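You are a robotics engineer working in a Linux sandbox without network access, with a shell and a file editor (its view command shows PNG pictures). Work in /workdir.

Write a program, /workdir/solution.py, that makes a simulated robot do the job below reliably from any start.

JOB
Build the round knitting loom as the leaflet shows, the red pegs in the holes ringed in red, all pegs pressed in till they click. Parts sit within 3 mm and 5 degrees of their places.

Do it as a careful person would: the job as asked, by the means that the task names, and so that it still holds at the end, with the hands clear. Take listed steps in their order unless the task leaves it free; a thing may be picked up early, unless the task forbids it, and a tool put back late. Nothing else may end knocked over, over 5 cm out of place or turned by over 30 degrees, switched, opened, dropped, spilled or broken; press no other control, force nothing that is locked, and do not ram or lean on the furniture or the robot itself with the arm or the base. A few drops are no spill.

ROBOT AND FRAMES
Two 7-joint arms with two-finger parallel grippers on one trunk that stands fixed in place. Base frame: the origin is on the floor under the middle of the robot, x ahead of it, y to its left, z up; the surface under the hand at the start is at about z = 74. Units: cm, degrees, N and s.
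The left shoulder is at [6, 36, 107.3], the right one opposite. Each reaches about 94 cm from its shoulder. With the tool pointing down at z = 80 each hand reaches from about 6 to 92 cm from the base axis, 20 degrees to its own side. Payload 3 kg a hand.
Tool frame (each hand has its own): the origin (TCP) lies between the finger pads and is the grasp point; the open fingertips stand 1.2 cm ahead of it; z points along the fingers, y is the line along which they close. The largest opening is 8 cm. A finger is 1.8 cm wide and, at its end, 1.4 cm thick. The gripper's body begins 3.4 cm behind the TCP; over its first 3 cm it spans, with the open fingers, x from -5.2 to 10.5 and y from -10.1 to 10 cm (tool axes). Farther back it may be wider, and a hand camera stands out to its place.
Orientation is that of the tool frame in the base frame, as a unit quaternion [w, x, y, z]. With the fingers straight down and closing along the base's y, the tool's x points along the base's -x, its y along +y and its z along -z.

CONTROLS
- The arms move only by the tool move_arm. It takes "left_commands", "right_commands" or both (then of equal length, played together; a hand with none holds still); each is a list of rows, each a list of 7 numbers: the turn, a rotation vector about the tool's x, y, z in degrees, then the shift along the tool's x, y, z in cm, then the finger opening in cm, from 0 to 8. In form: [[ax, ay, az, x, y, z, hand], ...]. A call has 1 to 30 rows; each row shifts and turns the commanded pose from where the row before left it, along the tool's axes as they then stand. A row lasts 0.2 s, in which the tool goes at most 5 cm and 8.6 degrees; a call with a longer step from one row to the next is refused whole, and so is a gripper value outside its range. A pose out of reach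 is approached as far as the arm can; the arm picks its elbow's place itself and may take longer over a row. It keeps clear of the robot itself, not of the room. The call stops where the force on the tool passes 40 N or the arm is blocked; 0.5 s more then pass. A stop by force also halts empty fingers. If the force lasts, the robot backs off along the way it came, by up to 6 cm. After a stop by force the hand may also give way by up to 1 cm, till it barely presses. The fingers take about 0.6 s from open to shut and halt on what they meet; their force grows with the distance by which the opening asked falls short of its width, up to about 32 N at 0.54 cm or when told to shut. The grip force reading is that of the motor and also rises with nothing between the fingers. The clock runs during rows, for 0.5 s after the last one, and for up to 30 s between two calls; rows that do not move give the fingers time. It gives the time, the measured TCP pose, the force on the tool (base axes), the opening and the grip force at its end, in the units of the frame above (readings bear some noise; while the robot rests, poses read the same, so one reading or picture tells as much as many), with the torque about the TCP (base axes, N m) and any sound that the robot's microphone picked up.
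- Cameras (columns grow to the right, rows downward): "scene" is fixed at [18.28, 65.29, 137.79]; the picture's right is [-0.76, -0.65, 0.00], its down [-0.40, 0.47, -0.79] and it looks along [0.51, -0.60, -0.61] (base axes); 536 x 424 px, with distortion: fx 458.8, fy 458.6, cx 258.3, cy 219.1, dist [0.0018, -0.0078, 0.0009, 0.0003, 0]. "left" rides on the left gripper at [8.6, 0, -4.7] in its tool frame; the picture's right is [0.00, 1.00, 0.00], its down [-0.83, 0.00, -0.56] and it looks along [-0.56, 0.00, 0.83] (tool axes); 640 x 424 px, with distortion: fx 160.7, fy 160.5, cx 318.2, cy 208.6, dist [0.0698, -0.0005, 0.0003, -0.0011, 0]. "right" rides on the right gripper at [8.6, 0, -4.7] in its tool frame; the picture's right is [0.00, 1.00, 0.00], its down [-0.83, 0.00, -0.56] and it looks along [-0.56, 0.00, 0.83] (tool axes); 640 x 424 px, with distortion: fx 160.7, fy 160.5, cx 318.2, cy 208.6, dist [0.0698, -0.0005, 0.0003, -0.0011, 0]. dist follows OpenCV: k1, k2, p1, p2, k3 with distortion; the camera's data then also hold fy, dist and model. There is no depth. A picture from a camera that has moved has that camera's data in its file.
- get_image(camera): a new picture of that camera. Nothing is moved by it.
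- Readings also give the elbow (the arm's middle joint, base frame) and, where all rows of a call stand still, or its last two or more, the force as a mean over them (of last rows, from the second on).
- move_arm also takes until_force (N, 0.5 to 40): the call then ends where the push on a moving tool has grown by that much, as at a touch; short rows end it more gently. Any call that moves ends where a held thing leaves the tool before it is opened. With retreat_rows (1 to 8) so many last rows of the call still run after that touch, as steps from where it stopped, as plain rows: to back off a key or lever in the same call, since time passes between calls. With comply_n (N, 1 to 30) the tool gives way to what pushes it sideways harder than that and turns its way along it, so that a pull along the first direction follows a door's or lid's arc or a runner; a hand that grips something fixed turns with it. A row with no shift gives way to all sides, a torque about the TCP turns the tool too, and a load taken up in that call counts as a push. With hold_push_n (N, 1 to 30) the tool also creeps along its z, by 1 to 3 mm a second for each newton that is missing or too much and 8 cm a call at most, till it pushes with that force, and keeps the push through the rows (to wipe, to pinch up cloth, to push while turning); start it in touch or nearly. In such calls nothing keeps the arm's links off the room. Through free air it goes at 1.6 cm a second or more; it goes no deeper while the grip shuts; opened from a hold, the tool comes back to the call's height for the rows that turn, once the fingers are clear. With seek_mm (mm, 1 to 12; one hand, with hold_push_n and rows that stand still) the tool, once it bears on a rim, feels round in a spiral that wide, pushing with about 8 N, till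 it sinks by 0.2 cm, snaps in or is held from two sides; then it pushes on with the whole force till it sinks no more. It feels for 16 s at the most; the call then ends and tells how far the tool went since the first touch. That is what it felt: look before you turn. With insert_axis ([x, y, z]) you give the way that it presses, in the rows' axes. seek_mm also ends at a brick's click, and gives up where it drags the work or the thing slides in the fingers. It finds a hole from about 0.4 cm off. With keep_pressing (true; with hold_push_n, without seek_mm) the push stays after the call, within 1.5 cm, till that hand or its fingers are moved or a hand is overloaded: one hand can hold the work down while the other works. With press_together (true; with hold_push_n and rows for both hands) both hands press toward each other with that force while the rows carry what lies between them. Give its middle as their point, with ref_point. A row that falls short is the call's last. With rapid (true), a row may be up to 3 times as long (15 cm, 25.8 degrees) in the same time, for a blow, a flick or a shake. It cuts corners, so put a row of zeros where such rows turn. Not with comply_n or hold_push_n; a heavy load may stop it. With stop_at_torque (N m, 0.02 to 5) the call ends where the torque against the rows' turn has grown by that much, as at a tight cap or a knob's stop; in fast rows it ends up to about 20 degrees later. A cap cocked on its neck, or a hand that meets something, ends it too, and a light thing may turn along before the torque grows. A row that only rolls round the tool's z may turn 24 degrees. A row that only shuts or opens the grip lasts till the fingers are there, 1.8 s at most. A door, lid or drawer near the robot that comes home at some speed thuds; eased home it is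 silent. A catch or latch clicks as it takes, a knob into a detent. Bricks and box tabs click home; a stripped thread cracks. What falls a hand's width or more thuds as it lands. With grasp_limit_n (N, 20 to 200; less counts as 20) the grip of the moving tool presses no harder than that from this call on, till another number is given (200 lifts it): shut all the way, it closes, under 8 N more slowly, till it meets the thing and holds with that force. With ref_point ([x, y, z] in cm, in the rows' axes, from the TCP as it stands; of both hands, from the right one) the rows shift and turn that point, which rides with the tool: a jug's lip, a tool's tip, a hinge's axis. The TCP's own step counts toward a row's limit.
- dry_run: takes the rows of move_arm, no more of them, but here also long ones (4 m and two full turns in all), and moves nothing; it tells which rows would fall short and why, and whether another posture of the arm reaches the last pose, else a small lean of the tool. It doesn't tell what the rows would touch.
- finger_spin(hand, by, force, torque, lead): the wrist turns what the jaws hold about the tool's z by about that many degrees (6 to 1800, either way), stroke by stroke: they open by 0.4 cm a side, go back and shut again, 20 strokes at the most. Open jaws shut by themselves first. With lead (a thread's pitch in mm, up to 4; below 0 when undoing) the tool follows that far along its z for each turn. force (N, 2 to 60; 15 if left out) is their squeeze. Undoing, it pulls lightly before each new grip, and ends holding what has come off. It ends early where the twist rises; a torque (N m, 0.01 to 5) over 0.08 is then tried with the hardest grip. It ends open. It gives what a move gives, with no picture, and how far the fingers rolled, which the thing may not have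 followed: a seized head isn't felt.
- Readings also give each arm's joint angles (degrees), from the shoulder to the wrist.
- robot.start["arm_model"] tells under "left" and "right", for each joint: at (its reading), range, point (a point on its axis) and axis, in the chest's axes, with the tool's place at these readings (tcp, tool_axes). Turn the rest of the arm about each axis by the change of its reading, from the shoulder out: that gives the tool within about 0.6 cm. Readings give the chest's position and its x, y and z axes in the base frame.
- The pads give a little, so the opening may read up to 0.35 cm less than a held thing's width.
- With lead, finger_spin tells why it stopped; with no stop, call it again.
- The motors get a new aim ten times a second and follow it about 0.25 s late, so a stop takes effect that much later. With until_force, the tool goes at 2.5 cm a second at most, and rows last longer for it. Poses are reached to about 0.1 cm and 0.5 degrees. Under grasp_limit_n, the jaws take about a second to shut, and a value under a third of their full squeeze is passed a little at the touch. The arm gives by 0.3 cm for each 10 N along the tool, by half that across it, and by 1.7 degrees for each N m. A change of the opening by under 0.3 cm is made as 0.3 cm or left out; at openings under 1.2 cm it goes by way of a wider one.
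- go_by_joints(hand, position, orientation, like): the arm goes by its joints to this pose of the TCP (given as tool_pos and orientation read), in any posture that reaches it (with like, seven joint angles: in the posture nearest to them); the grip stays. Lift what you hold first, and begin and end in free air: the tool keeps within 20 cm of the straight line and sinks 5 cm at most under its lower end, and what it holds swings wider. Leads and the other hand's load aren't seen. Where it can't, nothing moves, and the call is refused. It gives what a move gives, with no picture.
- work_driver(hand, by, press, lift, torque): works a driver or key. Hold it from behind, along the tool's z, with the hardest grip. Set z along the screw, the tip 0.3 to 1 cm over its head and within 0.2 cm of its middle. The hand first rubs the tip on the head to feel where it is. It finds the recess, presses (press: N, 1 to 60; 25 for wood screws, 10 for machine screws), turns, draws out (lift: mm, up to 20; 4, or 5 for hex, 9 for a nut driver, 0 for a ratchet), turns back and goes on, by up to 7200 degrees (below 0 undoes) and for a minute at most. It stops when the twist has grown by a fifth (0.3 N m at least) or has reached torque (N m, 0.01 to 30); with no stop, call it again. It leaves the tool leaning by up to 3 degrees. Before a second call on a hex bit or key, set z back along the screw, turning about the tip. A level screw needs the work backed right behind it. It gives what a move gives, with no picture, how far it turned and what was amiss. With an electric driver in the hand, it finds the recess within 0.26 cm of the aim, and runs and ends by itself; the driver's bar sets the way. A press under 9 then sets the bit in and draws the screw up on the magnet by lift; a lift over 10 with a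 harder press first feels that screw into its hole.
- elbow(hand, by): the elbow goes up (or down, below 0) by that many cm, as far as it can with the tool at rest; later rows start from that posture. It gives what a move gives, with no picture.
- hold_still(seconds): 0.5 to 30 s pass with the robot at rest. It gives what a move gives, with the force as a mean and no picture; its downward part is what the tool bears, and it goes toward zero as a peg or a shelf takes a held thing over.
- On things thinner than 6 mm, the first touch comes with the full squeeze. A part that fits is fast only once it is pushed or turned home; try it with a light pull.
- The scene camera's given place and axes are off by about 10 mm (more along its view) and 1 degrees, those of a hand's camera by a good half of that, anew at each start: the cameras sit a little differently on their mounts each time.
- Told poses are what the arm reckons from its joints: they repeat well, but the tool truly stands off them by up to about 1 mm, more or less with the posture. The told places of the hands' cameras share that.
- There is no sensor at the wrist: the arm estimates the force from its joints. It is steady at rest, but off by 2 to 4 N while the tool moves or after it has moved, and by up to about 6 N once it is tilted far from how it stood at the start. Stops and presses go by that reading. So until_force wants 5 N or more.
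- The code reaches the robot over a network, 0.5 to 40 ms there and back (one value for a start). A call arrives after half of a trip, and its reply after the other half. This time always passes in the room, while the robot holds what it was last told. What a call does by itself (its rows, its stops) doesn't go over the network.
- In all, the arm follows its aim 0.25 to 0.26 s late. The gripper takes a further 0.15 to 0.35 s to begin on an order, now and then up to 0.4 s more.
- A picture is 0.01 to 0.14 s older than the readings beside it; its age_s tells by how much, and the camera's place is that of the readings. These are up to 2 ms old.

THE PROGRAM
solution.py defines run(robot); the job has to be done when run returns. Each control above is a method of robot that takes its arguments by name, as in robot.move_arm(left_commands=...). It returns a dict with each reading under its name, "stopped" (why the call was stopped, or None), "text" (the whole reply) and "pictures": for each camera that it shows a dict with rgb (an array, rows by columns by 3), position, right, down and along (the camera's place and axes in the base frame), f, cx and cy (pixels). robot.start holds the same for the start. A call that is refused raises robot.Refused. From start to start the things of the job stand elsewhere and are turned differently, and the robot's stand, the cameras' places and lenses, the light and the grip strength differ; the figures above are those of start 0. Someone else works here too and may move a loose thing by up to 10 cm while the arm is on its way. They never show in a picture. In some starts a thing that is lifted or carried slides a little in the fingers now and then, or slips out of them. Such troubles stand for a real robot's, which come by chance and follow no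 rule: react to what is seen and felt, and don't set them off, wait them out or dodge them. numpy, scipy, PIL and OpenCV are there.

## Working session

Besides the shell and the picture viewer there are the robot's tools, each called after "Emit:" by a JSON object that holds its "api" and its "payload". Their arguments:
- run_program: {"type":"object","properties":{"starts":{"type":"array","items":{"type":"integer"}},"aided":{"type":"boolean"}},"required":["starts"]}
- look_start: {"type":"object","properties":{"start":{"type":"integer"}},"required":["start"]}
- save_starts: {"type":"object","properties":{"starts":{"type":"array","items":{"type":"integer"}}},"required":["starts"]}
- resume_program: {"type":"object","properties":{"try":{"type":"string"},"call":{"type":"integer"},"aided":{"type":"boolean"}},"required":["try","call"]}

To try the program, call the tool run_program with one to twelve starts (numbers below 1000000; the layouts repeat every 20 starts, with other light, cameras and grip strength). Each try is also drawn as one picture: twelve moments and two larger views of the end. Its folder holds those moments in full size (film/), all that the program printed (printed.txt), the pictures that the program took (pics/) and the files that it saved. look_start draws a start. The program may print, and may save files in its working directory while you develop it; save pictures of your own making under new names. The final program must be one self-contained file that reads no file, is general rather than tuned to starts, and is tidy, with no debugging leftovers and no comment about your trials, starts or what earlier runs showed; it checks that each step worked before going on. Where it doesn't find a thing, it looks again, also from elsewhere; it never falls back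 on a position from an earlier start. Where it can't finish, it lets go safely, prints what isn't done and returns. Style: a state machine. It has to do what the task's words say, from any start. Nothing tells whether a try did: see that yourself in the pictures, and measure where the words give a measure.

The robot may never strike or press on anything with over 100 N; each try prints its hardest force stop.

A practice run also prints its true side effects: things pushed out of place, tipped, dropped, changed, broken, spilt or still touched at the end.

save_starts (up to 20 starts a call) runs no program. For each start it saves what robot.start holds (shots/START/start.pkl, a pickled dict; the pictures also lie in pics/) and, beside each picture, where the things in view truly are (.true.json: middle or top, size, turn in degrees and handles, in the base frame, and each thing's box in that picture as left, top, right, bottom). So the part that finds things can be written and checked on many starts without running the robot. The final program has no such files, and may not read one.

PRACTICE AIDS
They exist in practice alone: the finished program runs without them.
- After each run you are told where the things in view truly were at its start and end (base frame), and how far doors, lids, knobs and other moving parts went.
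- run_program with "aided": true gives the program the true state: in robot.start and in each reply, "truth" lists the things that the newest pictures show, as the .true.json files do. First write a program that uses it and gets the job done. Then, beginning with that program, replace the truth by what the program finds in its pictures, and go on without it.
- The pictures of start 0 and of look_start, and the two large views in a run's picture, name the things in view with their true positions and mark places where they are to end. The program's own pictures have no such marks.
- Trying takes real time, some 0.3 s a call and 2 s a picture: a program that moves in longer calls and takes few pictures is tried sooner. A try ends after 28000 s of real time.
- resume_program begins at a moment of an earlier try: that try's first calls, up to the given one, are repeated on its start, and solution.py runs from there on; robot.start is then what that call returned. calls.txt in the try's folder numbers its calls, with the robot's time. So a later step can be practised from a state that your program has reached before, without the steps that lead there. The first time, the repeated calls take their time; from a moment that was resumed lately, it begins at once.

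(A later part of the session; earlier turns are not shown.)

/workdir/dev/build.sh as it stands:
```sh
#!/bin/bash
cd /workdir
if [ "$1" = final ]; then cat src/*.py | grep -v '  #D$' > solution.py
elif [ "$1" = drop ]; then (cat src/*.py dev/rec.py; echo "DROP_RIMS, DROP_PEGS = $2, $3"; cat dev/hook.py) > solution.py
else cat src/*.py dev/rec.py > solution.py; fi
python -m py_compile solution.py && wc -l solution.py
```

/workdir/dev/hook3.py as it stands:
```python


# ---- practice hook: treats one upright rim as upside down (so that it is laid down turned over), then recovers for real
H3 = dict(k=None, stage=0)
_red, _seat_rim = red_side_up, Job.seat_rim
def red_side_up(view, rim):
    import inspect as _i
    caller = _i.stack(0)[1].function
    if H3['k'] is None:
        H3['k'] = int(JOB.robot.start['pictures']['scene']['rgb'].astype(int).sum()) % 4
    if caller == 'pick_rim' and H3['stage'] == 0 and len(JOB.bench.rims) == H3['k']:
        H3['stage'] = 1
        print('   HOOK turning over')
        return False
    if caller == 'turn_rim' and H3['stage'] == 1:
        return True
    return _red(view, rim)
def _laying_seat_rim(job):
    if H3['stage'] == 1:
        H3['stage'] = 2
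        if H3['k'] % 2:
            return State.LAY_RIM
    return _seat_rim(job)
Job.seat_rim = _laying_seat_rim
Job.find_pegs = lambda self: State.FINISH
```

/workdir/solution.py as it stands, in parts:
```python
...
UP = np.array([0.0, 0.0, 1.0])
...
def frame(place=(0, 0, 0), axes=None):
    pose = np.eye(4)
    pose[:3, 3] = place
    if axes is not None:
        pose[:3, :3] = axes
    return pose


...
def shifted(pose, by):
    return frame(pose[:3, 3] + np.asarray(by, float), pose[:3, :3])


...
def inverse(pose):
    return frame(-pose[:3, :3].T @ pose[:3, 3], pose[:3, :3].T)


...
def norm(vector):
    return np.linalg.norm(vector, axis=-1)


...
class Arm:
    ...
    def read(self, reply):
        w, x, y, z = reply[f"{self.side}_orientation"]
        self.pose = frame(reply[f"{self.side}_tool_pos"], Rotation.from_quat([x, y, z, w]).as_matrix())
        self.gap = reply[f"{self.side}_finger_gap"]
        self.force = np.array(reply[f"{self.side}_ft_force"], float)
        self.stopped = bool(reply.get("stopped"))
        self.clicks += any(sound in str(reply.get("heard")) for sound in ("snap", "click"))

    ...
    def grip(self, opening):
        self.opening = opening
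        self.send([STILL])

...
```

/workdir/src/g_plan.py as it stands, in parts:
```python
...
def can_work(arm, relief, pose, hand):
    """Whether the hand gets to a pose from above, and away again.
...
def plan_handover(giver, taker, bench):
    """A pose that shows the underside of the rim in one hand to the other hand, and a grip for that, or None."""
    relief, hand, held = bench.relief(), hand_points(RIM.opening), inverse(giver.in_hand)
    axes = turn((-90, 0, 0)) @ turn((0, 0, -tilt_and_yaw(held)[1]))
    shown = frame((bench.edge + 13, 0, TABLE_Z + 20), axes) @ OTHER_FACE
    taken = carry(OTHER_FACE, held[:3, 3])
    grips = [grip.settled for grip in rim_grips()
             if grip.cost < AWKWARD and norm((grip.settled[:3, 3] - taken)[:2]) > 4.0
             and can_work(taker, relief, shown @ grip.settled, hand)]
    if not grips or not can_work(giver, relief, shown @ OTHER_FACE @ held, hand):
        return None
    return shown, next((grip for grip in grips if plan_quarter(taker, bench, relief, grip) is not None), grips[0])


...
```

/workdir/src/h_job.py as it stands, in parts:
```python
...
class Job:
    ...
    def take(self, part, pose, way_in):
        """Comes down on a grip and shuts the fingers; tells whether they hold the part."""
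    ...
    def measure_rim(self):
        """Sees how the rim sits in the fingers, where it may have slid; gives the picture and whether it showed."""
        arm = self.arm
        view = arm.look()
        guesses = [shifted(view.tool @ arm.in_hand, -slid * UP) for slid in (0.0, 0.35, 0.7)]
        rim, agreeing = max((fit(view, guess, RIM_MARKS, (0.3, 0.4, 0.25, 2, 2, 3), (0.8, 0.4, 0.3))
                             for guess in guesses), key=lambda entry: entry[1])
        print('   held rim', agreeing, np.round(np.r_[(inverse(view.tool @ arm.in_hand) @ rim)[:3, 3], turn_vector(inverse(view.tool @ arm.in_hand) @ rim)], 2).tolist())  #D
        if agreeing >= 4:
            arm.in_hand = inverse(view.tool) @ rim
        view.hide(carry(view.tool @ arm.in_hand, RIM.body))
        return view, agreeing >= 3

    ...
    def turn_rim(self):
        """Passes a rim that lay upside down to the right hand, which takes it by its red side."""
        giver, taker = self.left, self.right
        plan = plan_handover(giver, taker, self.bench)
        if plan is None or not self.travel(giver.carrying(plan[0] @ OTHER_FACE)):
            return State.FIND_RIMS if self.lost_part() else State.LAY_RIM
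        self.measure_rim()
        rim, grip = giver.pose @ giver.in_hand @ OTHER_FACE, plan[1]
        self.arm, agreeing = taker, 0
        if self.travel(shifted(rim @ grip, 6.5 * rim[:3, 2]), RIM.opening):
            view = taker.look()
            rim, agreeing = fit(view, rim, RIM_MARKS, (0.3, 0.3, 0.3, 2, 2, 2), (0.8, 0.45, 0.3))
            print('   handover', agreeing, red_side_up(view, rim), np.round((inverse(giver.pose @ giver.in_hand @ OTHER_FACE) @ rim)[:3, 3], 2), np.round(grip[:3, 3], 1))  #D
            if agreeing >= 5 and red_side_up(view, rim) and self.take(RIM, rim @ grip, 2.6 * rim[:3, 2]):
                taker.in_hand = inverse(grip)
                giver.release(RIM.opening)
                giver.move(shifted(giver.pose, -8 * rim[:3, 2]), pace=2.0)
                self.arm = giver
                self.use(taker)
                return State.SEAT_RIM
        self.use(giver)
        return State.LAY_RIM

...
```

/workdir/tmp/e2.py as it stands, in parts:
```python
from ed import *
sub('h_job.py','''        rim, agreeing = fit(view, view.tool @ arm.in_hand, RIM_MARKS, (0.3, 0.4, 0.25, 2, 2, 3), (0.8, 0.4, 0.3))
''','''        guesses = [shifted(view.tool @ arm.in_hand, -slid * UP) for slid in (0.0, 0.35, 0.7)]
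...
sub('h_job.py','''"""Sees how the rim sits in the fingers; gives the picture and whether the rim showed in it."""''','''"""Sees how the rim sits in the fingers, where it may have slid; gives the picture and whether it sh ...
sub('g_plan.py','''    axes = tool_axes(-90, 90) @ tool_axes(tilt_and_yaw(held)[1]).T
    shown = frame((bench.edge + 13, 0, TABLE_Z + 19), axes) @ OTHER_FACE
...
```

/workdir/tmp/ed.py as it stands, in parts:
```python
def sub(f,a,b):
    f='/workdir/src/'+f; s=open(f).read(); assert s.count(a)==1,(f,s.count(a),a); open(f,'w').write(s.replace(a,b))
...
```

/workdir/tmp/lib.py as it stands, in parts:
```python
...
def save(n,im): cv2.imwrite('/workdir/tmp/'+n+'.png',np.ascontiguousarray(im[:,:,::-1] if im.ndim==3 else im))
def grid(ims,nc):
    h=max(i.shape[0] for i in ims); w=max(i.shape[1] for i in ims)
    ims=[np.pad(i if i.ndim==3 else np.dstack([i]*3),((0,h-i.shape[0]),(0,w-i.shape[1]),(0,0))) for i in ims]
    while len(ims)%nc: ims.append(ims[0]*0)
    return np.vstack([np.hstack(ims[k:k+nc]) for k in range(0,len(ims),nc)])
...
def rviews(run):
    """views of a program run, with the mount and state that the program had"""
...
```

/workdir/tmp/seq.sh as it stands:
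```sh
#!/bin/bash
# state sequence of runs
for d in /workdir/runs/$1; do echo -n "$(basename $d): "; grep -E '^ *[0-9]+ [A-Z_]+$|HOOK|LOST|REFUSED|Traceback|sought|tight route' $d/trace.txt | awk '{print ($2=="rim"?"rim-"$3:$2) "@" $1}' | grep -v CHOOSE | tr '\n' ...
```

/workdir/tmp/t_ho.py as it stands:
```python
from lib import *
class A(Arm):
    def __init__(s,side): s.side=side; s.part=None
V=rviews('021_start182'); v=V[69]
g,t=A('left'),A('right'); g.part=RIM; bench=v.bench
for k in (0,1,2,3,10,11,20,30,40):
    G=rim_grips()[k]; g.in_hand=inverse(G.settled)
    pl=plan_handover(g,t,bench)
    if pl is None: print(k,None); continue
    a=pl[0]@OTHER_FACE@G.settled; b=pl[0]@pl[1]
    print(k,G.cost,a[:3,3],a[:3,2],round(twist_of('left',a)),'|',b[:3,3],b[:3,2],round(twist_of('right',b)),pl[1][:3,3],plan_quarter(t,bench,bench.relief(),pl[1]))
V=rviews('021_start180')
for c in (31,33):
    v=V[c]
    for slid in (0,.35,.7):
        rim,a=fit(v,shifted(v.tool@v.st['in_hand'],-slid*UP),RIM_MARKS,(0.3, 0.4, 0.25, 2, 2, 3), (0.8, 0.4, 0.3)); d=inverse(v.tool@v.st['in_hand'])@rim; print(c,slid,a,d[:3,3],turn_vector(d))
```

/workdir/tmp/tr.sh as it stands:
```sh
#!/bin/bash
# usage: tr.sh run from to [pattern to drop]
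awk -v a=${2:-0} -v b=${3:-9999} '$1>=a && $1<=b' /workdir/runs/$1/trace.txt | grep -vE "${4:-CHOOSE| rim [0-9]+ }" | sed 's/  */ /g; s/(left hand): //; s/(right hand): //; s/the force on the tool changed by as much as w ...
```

View /workdir/tmp/a.png

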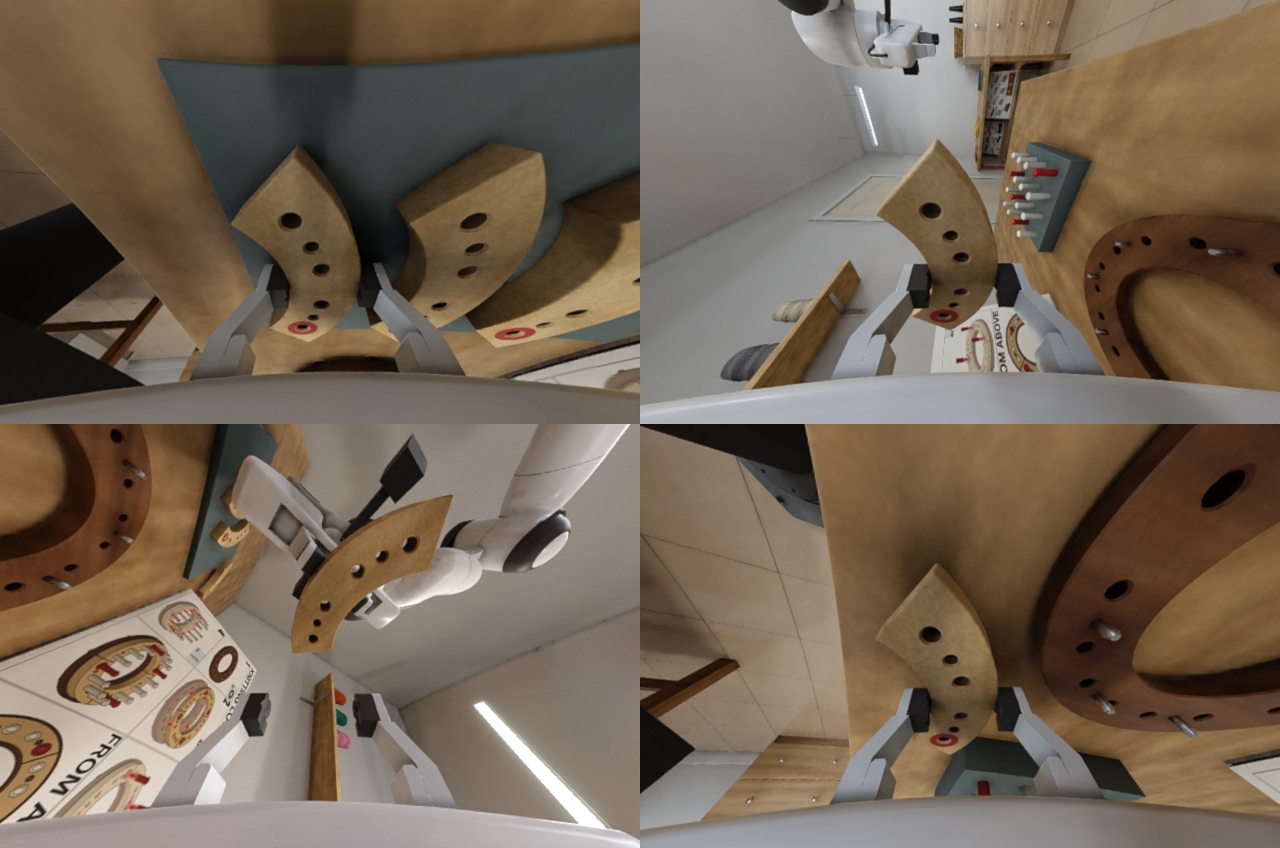

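```bash
cd /workdir/tmp && cat ../runs/01[6-9]_*/trace.txt ../runs/020*/trace.txt | grep 'held rim' | awk '{print $4}' | sort | uniq -c; cat > e3.py <<'E'
from ed import *
sub('h_job.py','''        guesses = [shifted(view.tool @ arm.in_hand, -slid * UP) for slid in (0.0, 0.35, 0.7)]''','''        guesses = [view.tool @ arm.in_hand @ frame(-slid * UP) for slid in (0.0, 0.35, 0.7)]''')
sub('h_job.py','''        if agreeing >= 4:
            arm.in_hand = inverse(view.tool) @ rim''','''        if agreeing >= 4 and norm((rim - guesses[0])[:3, 3]) < 1.3:
            arm.in_hand = inverse(view.tool) @ rim''')
sub('g_plan.py','''             and can_work(taker, relief, shown @ grip.settled, hand)]''','''             and (shown @ grip.settled)[0, 0] < 0 and can_work(taker, relief, shown @ grip.settled, hand)]''')
sub('g_plan.py','''    """A pose that shows the underside of the rim in one hand to the other hand, and a grip for that, or None."""''','''    """A pose that shows the underside of the rim in one hand to the other hand, and a grip for that, or None.

    The hands face each other, both with the camera on the robot's side, as the wrists allow it.
    """''')
sub('h_job.py','''(0.3, 0.3, 0.3, 2, 2, 2), (0.8, 0.45, 0.3))''','''(0.3, 0.3, 0.3, 2, 2, 2), (0.6, 0.3))''')
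sub('h_job.py','''            if agreeing >= 5 and red_side_up(view, rim) and self.take(''','''            if agreeing >= 4 and red_side_up(view, rim) and self.take(''')
sub('h_job.py','''        self.arm, agreeing = taker, 0
''','''        self.arm = taker
''')
E
python e3.py; python t_ho.py | head -9; cd ..; cat src/*.py dev/rec.py dev/hook3.py > solution.py && python -m py_compile solution.py
```

```text
      5 2
     11 3
      9 4
     47 5
    440 6
0 0.0 [56.7  -0.1  93.97] [-0. -1. -0.] 17 | [52.72 -1.5  92.98] [0. 1. 0.] 12 [-1.02  3.98 -0.1 ] 3
1 0.0 [56.7  -0.1  94.03] [ 0. -1. -0.] 17 | [60.68 -1.5  95.02] [-0.  1.  0.] 14 [-1.02  3.98 -0.1 ] 3
2 1.0 [56.7   0.01 93.97] [ 0.14 -0.99 -0.  ] 26 | [52.72 -1.5  92.98] [0. 1. 0.] 12 [-1.02  3.98 -0.1 ] 3
3 1.0 [56.7   0.01 93.97] [-0.14 -0.99 -0.  ] 8 | [52.72 -1.5  92.98] [0. 1. 0.] 12 [-1.02  3.98 -0.1 ] 3
10 1.2000000000000002 [56.7   0.3  93.97] [-0. -1. -0.] 16 | [52.72 -1.5  92.98] [0. 1. 0.] 12 [-1.02  3.98 -0.1 ] 3
11 1.2000000000000002 [56.7   0.3  94.03] [ 0. -1. -0.] 16 | [60.68 -1.5  95.02] [-0.  1.  0.] 14 [-1.02  3.98 -0.1 ] 3
20 2.0 [59.61 -0.1  94.48] [-0. -1. -0.] 16 | [55.37 -1.5  93.35] [0. 1. 0.] 14 [-0.16  1.47 -0.1 ] 3
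30 2.2 [55.22  0.3  94.1 ] [-0. -1. -0.] 17 | [59.46 -1.5  92.96] [0. 1. 0.] -44 [-0.54 -2.9  -0.1 ] 3
40 3.0 [55.22  0.1  94.1 ] [-0.28 -0.96 -0.  ] 0 | [59.46 -1.5  92.96] [0. 1. 0.] -44 [-0.54 -2.9  -0.1 ] 3
```

Emit:
{"api": "run_program", "payload": {"starts": [181,182], "aided": true}}

```text
start 181: the program ran to its end; ended at 270 s after 157 calls; force stops 0; side effects: none; picture: runs/023_start181/film.png
truly, at the start (base frame, cm): loom base ring middle [70.8, -6.3, 75.4], turned 178.0 degrees; quarter rim middle [55.5, 29.3, 76.0], turned -84.0 degrees; quarter rim middle [62.5, 30.0, 76.0], turned -84.0 degrees; quarter rim middle [69.4, 30.7, 76.0], turned -84.0 degrees; quarter rim middle [84.9, 34.6, 75.5], turned -18.0 degrees; loom peg middle [59.0, -24.0, 77.9], turned -86.0 degrees; loom peg middle [63.8, -23.7, 77.9], turned -86.0 degrees; loom peg middle [68.6, -23.4, 77.9], turned -86.0 degrees; loom peg middle [73.3, -23.1, 77.9], turned -86.0 degrees; loom peg middle [73.7, -27.9, 77.9], turned -86.0 degrees; loom peg middle [59.3, -28.8, 77.9], turned -86.0 degrees; loom peg middle [64.1, -28.5, 77.9], turned -86.0 degrees; loom peg middle [68.9, -28.2, 77.9], turned -86.0 degrees; loom peg middle [69.2, -33.0, 77.9], turned -86.0 degrees; loom peg middle [74.0, -32.7, 77.9], turned -86.0 degrees; loom peg middle [59.6, -33.6, 77.9], turned -86.0 degrees
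truly, at the end (base frame, cm): loom base ring middle [65.1, -1.3, 75.4], turned 178.0 degrees; quarter rim middle [64.9, -8.9, 76.5], turned 178.0 degrees; quarter rim middle [72.6, -1.6, 76.5], turned -92.0 degrees; quarter rim middle [65.4, 6.2, 76.5], turned -2.0 degrees; quarter rim middle [57.6, -1.1, 76.5], turned 88.0 degrees; loom peg middle [59.0, -24.0, 77.9], turned -86.0 degrees; loom peg middle [63.8, -23.7, 77.9], turned -86.0 degrees; loom peg middle [68.6, -23.4, 77.9], turned -86.0 degrees; loom peg middle [73.3, -23.1, 77.9], turned -86.0 degrees; loom peg middle [73.7, -27.9, 77.9], turned -86.0 degrees; loom peg middle [59.3, -28.8, 77.9], turned -86.0 degrees; loom peg middle [64.1, -28.5, 77.9], turned -86.0 degrees; loom peg middle [68.9, -28.2, 77.9], turned -86.0 degrees; loom peg middle [69.2, -33.0, 77.9], turned -86.0 degrees; loom peg middle [74.0, -32.7, 77.9], turned -86.0 degrees; loom peg middle [59.6, -33.6, 77.9], turned -86.0 degrees
 157 Not done: 16 pegs are not in the loom.

start 182: the program ran to its end; ended at 289 s after 160 calls; force stops 0; side effects: none; picture: runs/023_start182/film.png
truly, at the start (base frame, cm): loom base ring middle [61.5, -2.0, 75.4], turned -5.0 degrees; quarter rim middle [55.0, 26.5, 76.0], turned -90.0 degrees; quarter rim middle [62.0, 26.5, 76.0], turned -90.0 degrees; quarter rim middle [69.0, 26.5, 76.0], turned -90.0 degrees; quarter rim middle [81.0, 32.9, 75.9], turned -10.0 degrees; loom peg middle [58.8, -21.8, 77.9], turned -89.0 degrees; loom peg middle [63.6, -21.7, 77.9], turned -89.0 degrees; loom peg middle [68.4, -21.6, 77.9], turned -89.0 degrees; loom peg middle [73.2, -21.5, 77.9], turned -89.0 degrees; loom peg middle [73.3, -26.3, 77.9], turned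 -89.0 degrees; loom peg middle [58.9, -26.6, 77.9], turned -89.0 degrees; loom peg middle [63.7, -26.5, 77.9], turned -89.0 degrees; loom peg middle [68.5, -26.4, 77.9], turned -89.0 degrees; loom peg middle [68.6, -31.2, 77.9], turned -89.0 degrees; loom peg middle [73.4, -31.1, 77.9], turned -89.0 degrees; loom peg middle [59.0, -31.4, 77.9], turned -89.0 degrees
truly, at the end (base frame, cm): loom base ring middle [61.1, 0.4, 75.4], turned -7.0 degrees; quarter rim middle [68.6, -0.6, 76.5], turned -97.0 degrees; quarter rim middle [62.1, 7.9, 76.5], turned -7.0 degrees; quarter rim middle [60.2, -7.1, 76.5], turned 173.0 degrees; quarter rim middle [53.6, 1.4, 76.5], turned 83.0 degrees; loom peg middle [58.8, -21.8, 77.9], turned -89.0 degrees; loom peg middle [63.6, -21.7, 77.9], turned -89.0 degrees; loom peg middle [68.4, -21.6, 77.9], turned -89.0 degrees; loom peg middle [73.2, -21.5, 77.9], turned -89.0 degrees; loom peg middle [73.3, -26.3, 77.9], turned -89.0 degrees; loom peg middle [58.9, -26.6, 77.9], turned -89.0 degrees; loom peg middle [63.7, -26.5, 77.9], turned -89.0 degrees; loom peg middle [68.5, -26.4, 77.9], turned -89.0 degrees; loom peg middle [68.6, -31.2, 77.9], turned -89.0 degrees; loom peg middle [73.4, -31.1, 77.9], turned -89.0 degrees; loom peg middle [59.0, -31.4, 77.9], turned -89.0 degrees
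 160 Not done: 16 pegs are not in the loom.
```

```bash
cd /workdir && tmp/seq.sh '023_*'; for s in 181 182; do echo == $s; grep -A14 'TURN_RIM' runs/023_start$s/trace.txt | grep -E 'TURN|handover|gripped|stopped|missed|held rim|tight|LAY|SEAT' | cut -c1-170 | head -22; done
```

```text
023_start181: .. PICK_RIM@30 HOOK@37 TURN_RIM@37 SEAT_RIM@48 LAY_RIM@51 FIND_LOOM@56 R* PICK_RIM@93 TURN_RIM@100 SEAT_RIM@110 R* LOST@130 FIND_RIMS@132 PICK_RIM@136 R* .. FINISH@156  157 Not done: 16 pegs are not in the loom.
023_start182: .. R* rim-sought@61 PICK_RIM@65 HOOK@72 TURN_RIM@72 SEAT_RIM@82 FIND_RIMS@93 PICK_RIM@110 TURN_RIM@117 SEAT_RIM@128 rim-sought@136 PICK_RIM@139 R* .. FINISH@159  160 Not done: 16 pegs are not in the loom.
== 181
  37 TURN_RIM
  39    held rim 6 [-0.03, -0.01, -0.03, -0.13, 0.66, -0.24]
  41    handover 6 True [ 0.02  0.03 -0.06] [-1.   4.  -0.1]
  44    gripped 3.86 [-1.2  0.9  0.1] [-0.02  0.01 -0.01]
  48 SEAT_RIM
  51    held rim 6 [-0.02, -0.02, -0.01, 1.58, -1.33, 0.27]
  51 LAY_RIM
  53    held rim 6 [0.0, 0.01, -0.01, 0.03, -0.18, -0.11]
  54    stopped right row 5 (right hand): the force on the tool changed by as much as  [51.15 -8.12 75.52] [-0.4 -1.2  1.2] 3.86
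 100 TURN_RIM
 102    held rim 6 [-0.03, 0.07, 0.02, 0.43, 2.29, -0.76]
 104    handover 6 True [ 0.08 -0.03 -0.01] [-1.   4.  -0.1]
 107    gripped 3.86 [ 0.   0.9 -1.1] [ 0.13 -0.06 -0.02]
 110 SEAT_RIM
 113    held rim 6 [-0.01, -0.08, -0.33, 2.5, 1.06, -0.08]
 115    held rim 6 [-0.0, -0.0, 0.0, 0.07, 0.05, -0.04]
== 182
  72 TURN_RIM
  74    held rim 6 [0.1, -0.06, 0.03, -0.09, 0.03, -0.18]
  76    handover 6 True [-0.17 -0.04  0.04] [-1.   4.  -0.1]
  79    gripped 3.84 [2.5 1.1 1.7] [ 0.03  0.02 -0.03]
  82 SEAT_RIM
  86    held rim 4 [-0.05, 0.13, 0.06, 0.65, -1.42, 0.14]
  88    held rim 4 [-0.03, 0.09, 0.04, 0.09, -0.18, -0.01]
 117 TURN_RIM
 119    held rim 6 [0.06, -0.07, 0.03, -0.26, 1.95, 0.11]
 121    handover 6 True [-0.16  0.12  0.1 ] [-1.   4.  -0.1]
 124    gripped 3.82 [ 1.7  1.1 -0.6] [0.05 0.02 0.02]
 128 SEAT_RIM
 132    held rim 4 [-0.07, 0.1, -0.03, -0.07, -0.53, -0.65]
 134    held rim 4 [-0.07, 0.15, 0.06, 0.34, 0.41, 0.05]
 135    stopped right row 16 (right hand): the force on the tool changed by as much as [63.88 -7.5  78.54] [1.2 1.6 1.4] 3.82
 136    stopped right row 3 (right hand): it sank and bears again, or is held from two [64.15 -7.46 77.33] [ 0.2 -0.6  0.2] 3.82
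```

```bash
cd /workdir && tmp/tr.sh 023_start181 48 60 'CHOOSE| rim 0 ';  tmp/tr.sh 023_start181 124 137 'CHOOSE| rim 0 '; cd tmp; cat > t_a.py <<'E'
from lib import *
V=rviews('023_start181'); W=rviews('023_start182')
save('a',grid([V[51].rgb,V[104].rgb,W[86].rgb,W[134].rgb],2))
E
python t_a.py
```

```text
 48 SEAT_RIM
 51 held rim 6 [-0.02, -0.02, -0.01, 1.58, -1.33, 0.27]
 51 follow 3 / 7 [65.12 -1.4 75.71] -1.3
 51 LAY_RIM
 53 held rim 6 [0.0, 0.01, -0.01, 0.03, -0.18, -0.11]
 54 stopped right row 5 the force on the tool changed by as much as [51.15 -8.12 75.52] [-0.4 -1.2 1.2] 3.86
 56 FIND_LOOM
 58 find loom 0.9 65.14530101812841 -1.3902618824771655 -0.7428446772407262
 58 follow 16 / 16 [65.13 -1.34 75.73] -1.4
 58 grain [ 0.6 0.16 -0.26 -0.31 -0.35 -0.32 -0.18 0.23]
 58 PICK_RIM
 59 plan rim 0.1
 126 gripped 3.86 [ 0.3 -0.2 1. ] [-0.07 0.03 0.02]
 127 held rim 6 [-0.02, -0.1, 0.02, 0.48, -0.3, 0.18]
 128 SEAT_RIM
 129 stopped left row 4 the held thing left the tool; the commanded p [84.47 34.71 87.35] [0. 0.6 1.1] 0.0
 129 travel missed [56.1 -1.3 80.5] [84.5 34.7 87.4]
 130 LOST
 132 FIND_RIMS
 136 PICK_RIM
 136 plan rim 2.5
```

View /workdir/tmp/a.png

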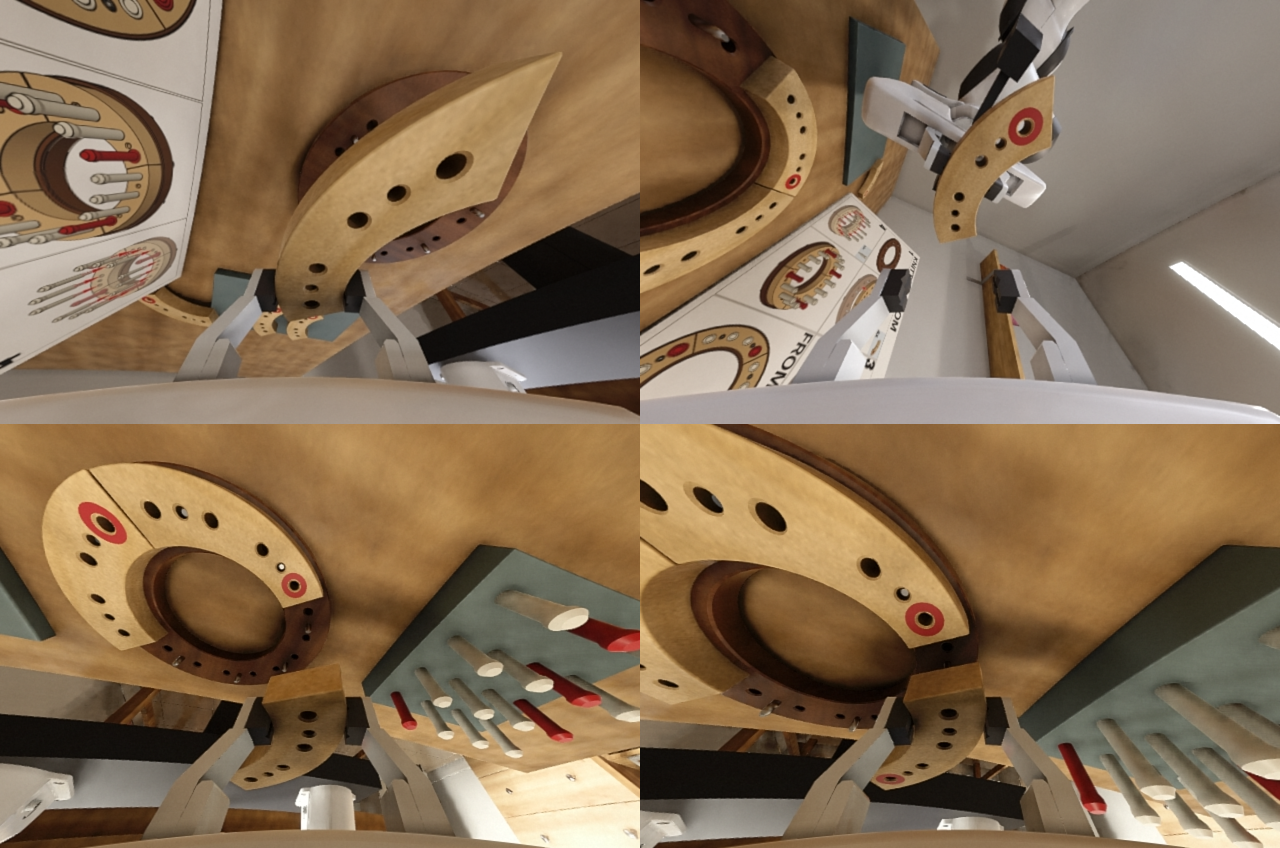

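```bash
cd /workdir && cp -r src src_v3 && dev/build.sh final && python - <<'E'
import ast,re,collections
s=open('/workdir/solution.py').read(); t=ast.parse(s)
words=collections.Counter(re.findall(r'\w+',s))
defs=[n.name for n in ast.walk(t) if isinstance(n,(ast.FunctionDef,ast.ClassDef))]
defs+=[x.id for n in t.body if isinstance(n,ast.Assign) for tg in n.targets for x in ast.walk(tg) if isinstance(x,ast.Name)]
print('once:',[d for d in defs if words[d]==1])
print('long:',[(i+1,len(l)) for i,l in enumerate(s.splitlines()) if len(l)>120])
print('nodoc:',[n.name for n in ast.walk(t) if isinstance(n,(ast.FunctionDef,)) and not ast.get_docstring(n)])
E
python -m pyflakes solution.py 2>&1 | head; python -m pycodestyle --max-line-length=120 solution.py 2>&1 | head -5
```

```text
1796 solution.py
once: ['stands_out', 'survey', 'choose', 'slide_loom', 'pick_rim', 'turn_rim', 'seat_rim', 'drag_rim', 'find_pegs', 'pick_peg', 'seat_peg', 'press_peg', 'find_stray', 'pick_stray', 'inspect', 'give_up', 'finish']
long: [(464, 124), (577, 121), (872, 122), (961, 130), (982, 124), (983, 121), (1064, 125), (1210, 125), (1378, 122), (1659, 125)]
nodoc: ['turn_vector', 'frame', 'level', 'shifted', 'inverse', 'carry', 'polar', 'bearing', 'wrap', 'norm', 'tilt_and_yaw', 'square_grid', 'circle', 'ramp', 'redness', 'walnut', 'slate', 'whiteness', 'hole_shade', 'white_shade', 'red_shade', 'hole_evidence', 'rim_mark', 'is_pale_wood', 'spare_twist', 'head_mark', 'any_head_evidence', 'run', '__init__', 'remount', 'project', 'ring_of', 'misses', 'line', 'change', '__init__', 'read', 'look', 'reaches', 'holds', 'rows_through', 'rise', 'grip', '__init__', 'cells', 'clearance', 'in_sight', '__init__', 'phase', 'seat', 'in_loom', 'in_holder', 'next_hole', 'leaflet_points', 'loom_marks', 'holder_marks',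 'follow_holder', 'raised', '__init__', 'report', 'let_go', 'misses', 'over']
python3.13: No module named pyflakes
python3.13: No module named pycodestyle
```

```bash
cd /workdir && for d in runs/01[3-9]_* runs/02*; do [ -f $d/trace.txt ] && awk -v n=$(basename $d) '/ pressed [0-9]/{p++} /rim seated/{r++} /FIND_LOOM/{printf "%s(r%d,p%d) ", n, r, p}' $d/trace.txt; done | fold -w 200; echo; ls -d runs/01[3-9]_* runs/02* | wc -l; grep -l LOST runs/01[3-8]_*/trace.txt runs/02*/trace.txt | xargs grep -L HOOK | cut -d/ -f2 | tr '\n' ' '
```

```text
013_start72(r4,p14) 017_start112(r4,p7) 017_start114(r2,p0) 017_start115(r0,p0) 017_start117(r4,p16) 019_start147(r2,p0) 019_start156(r3,p0) 020_start169(r0,p0) 020_start175(r1,p0) 021_start180(r0,p0)
 021_start183(r0,p0) 023_start181(r0,p0) 
60
013_start65 016_start103 016_start110 020_start175 
```

```bash
cd /workdir && for r in 013_start72 017_start112 017_start117 017_start114 019_start147 019_start156; do echo == $r; grep -B3 -A3 FIND_LOOM runs/$r/trace.txt | grep -E 'follow|find loom|FIND_LOOM|inspect' | cut -c1-110 | head -5; done
```

```text
== 013_start72
 306    follow 9 / 19 [61.05  4.01 75.87] 1.7
 306 FIND_LOOM
 308    find loom 0.95 61.02422736066033 4.194465741595921 1.8510642203619327
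 308    follow 20 / 23 [61.07  4.12 75.75] 1.9
== 017_start112
 205    follow 1 / 16 [61.52  3.64 75.7 ] 4.6
 205 FIND_LOOM
 207    find loom 1.0 62.19143180577445 4.157389541332581 -0.27741022776309543
 207    follow 17 / 23 [62.24  4.17 75.69] -0.3
== 017_start117
 342    follow 0 / 23 [62.09  5.79 75.7 ] 90.0
 342 FIND_LOOM
 344    find loom 0.97 63.34682331389377 6.349834800996328 90.03258869401769
 344    follow 21 / 21 [63.25  6.4  75.66] 89.4
== 017_start114
  64    follow 0 / 19 [61.39  6.26 75.7 ] 7.3
  64 FIND_LOOM
  66    find loom 0.98 61.67480930823934 6.820243690356177 7.280449832319557
  66    follow 14 / 18 [61.59  6.88 75.7 ] 6.7
== 019_start147
 107 FIND_LOOM
 109    find loom 1.11 65.55886720555885 3.9695835507672186 64.01003509038712
 109    follow 20 / 20 [65.45  3.95 75.69] 64.1
== 019_start156
 109 FIND_LOOM
 111    find loom 1.1 65.72839977228642 17.999032533283923 115.57999854784856
 111    follow 20 / 22 [65.66 17.95 75.67] 115.6
```

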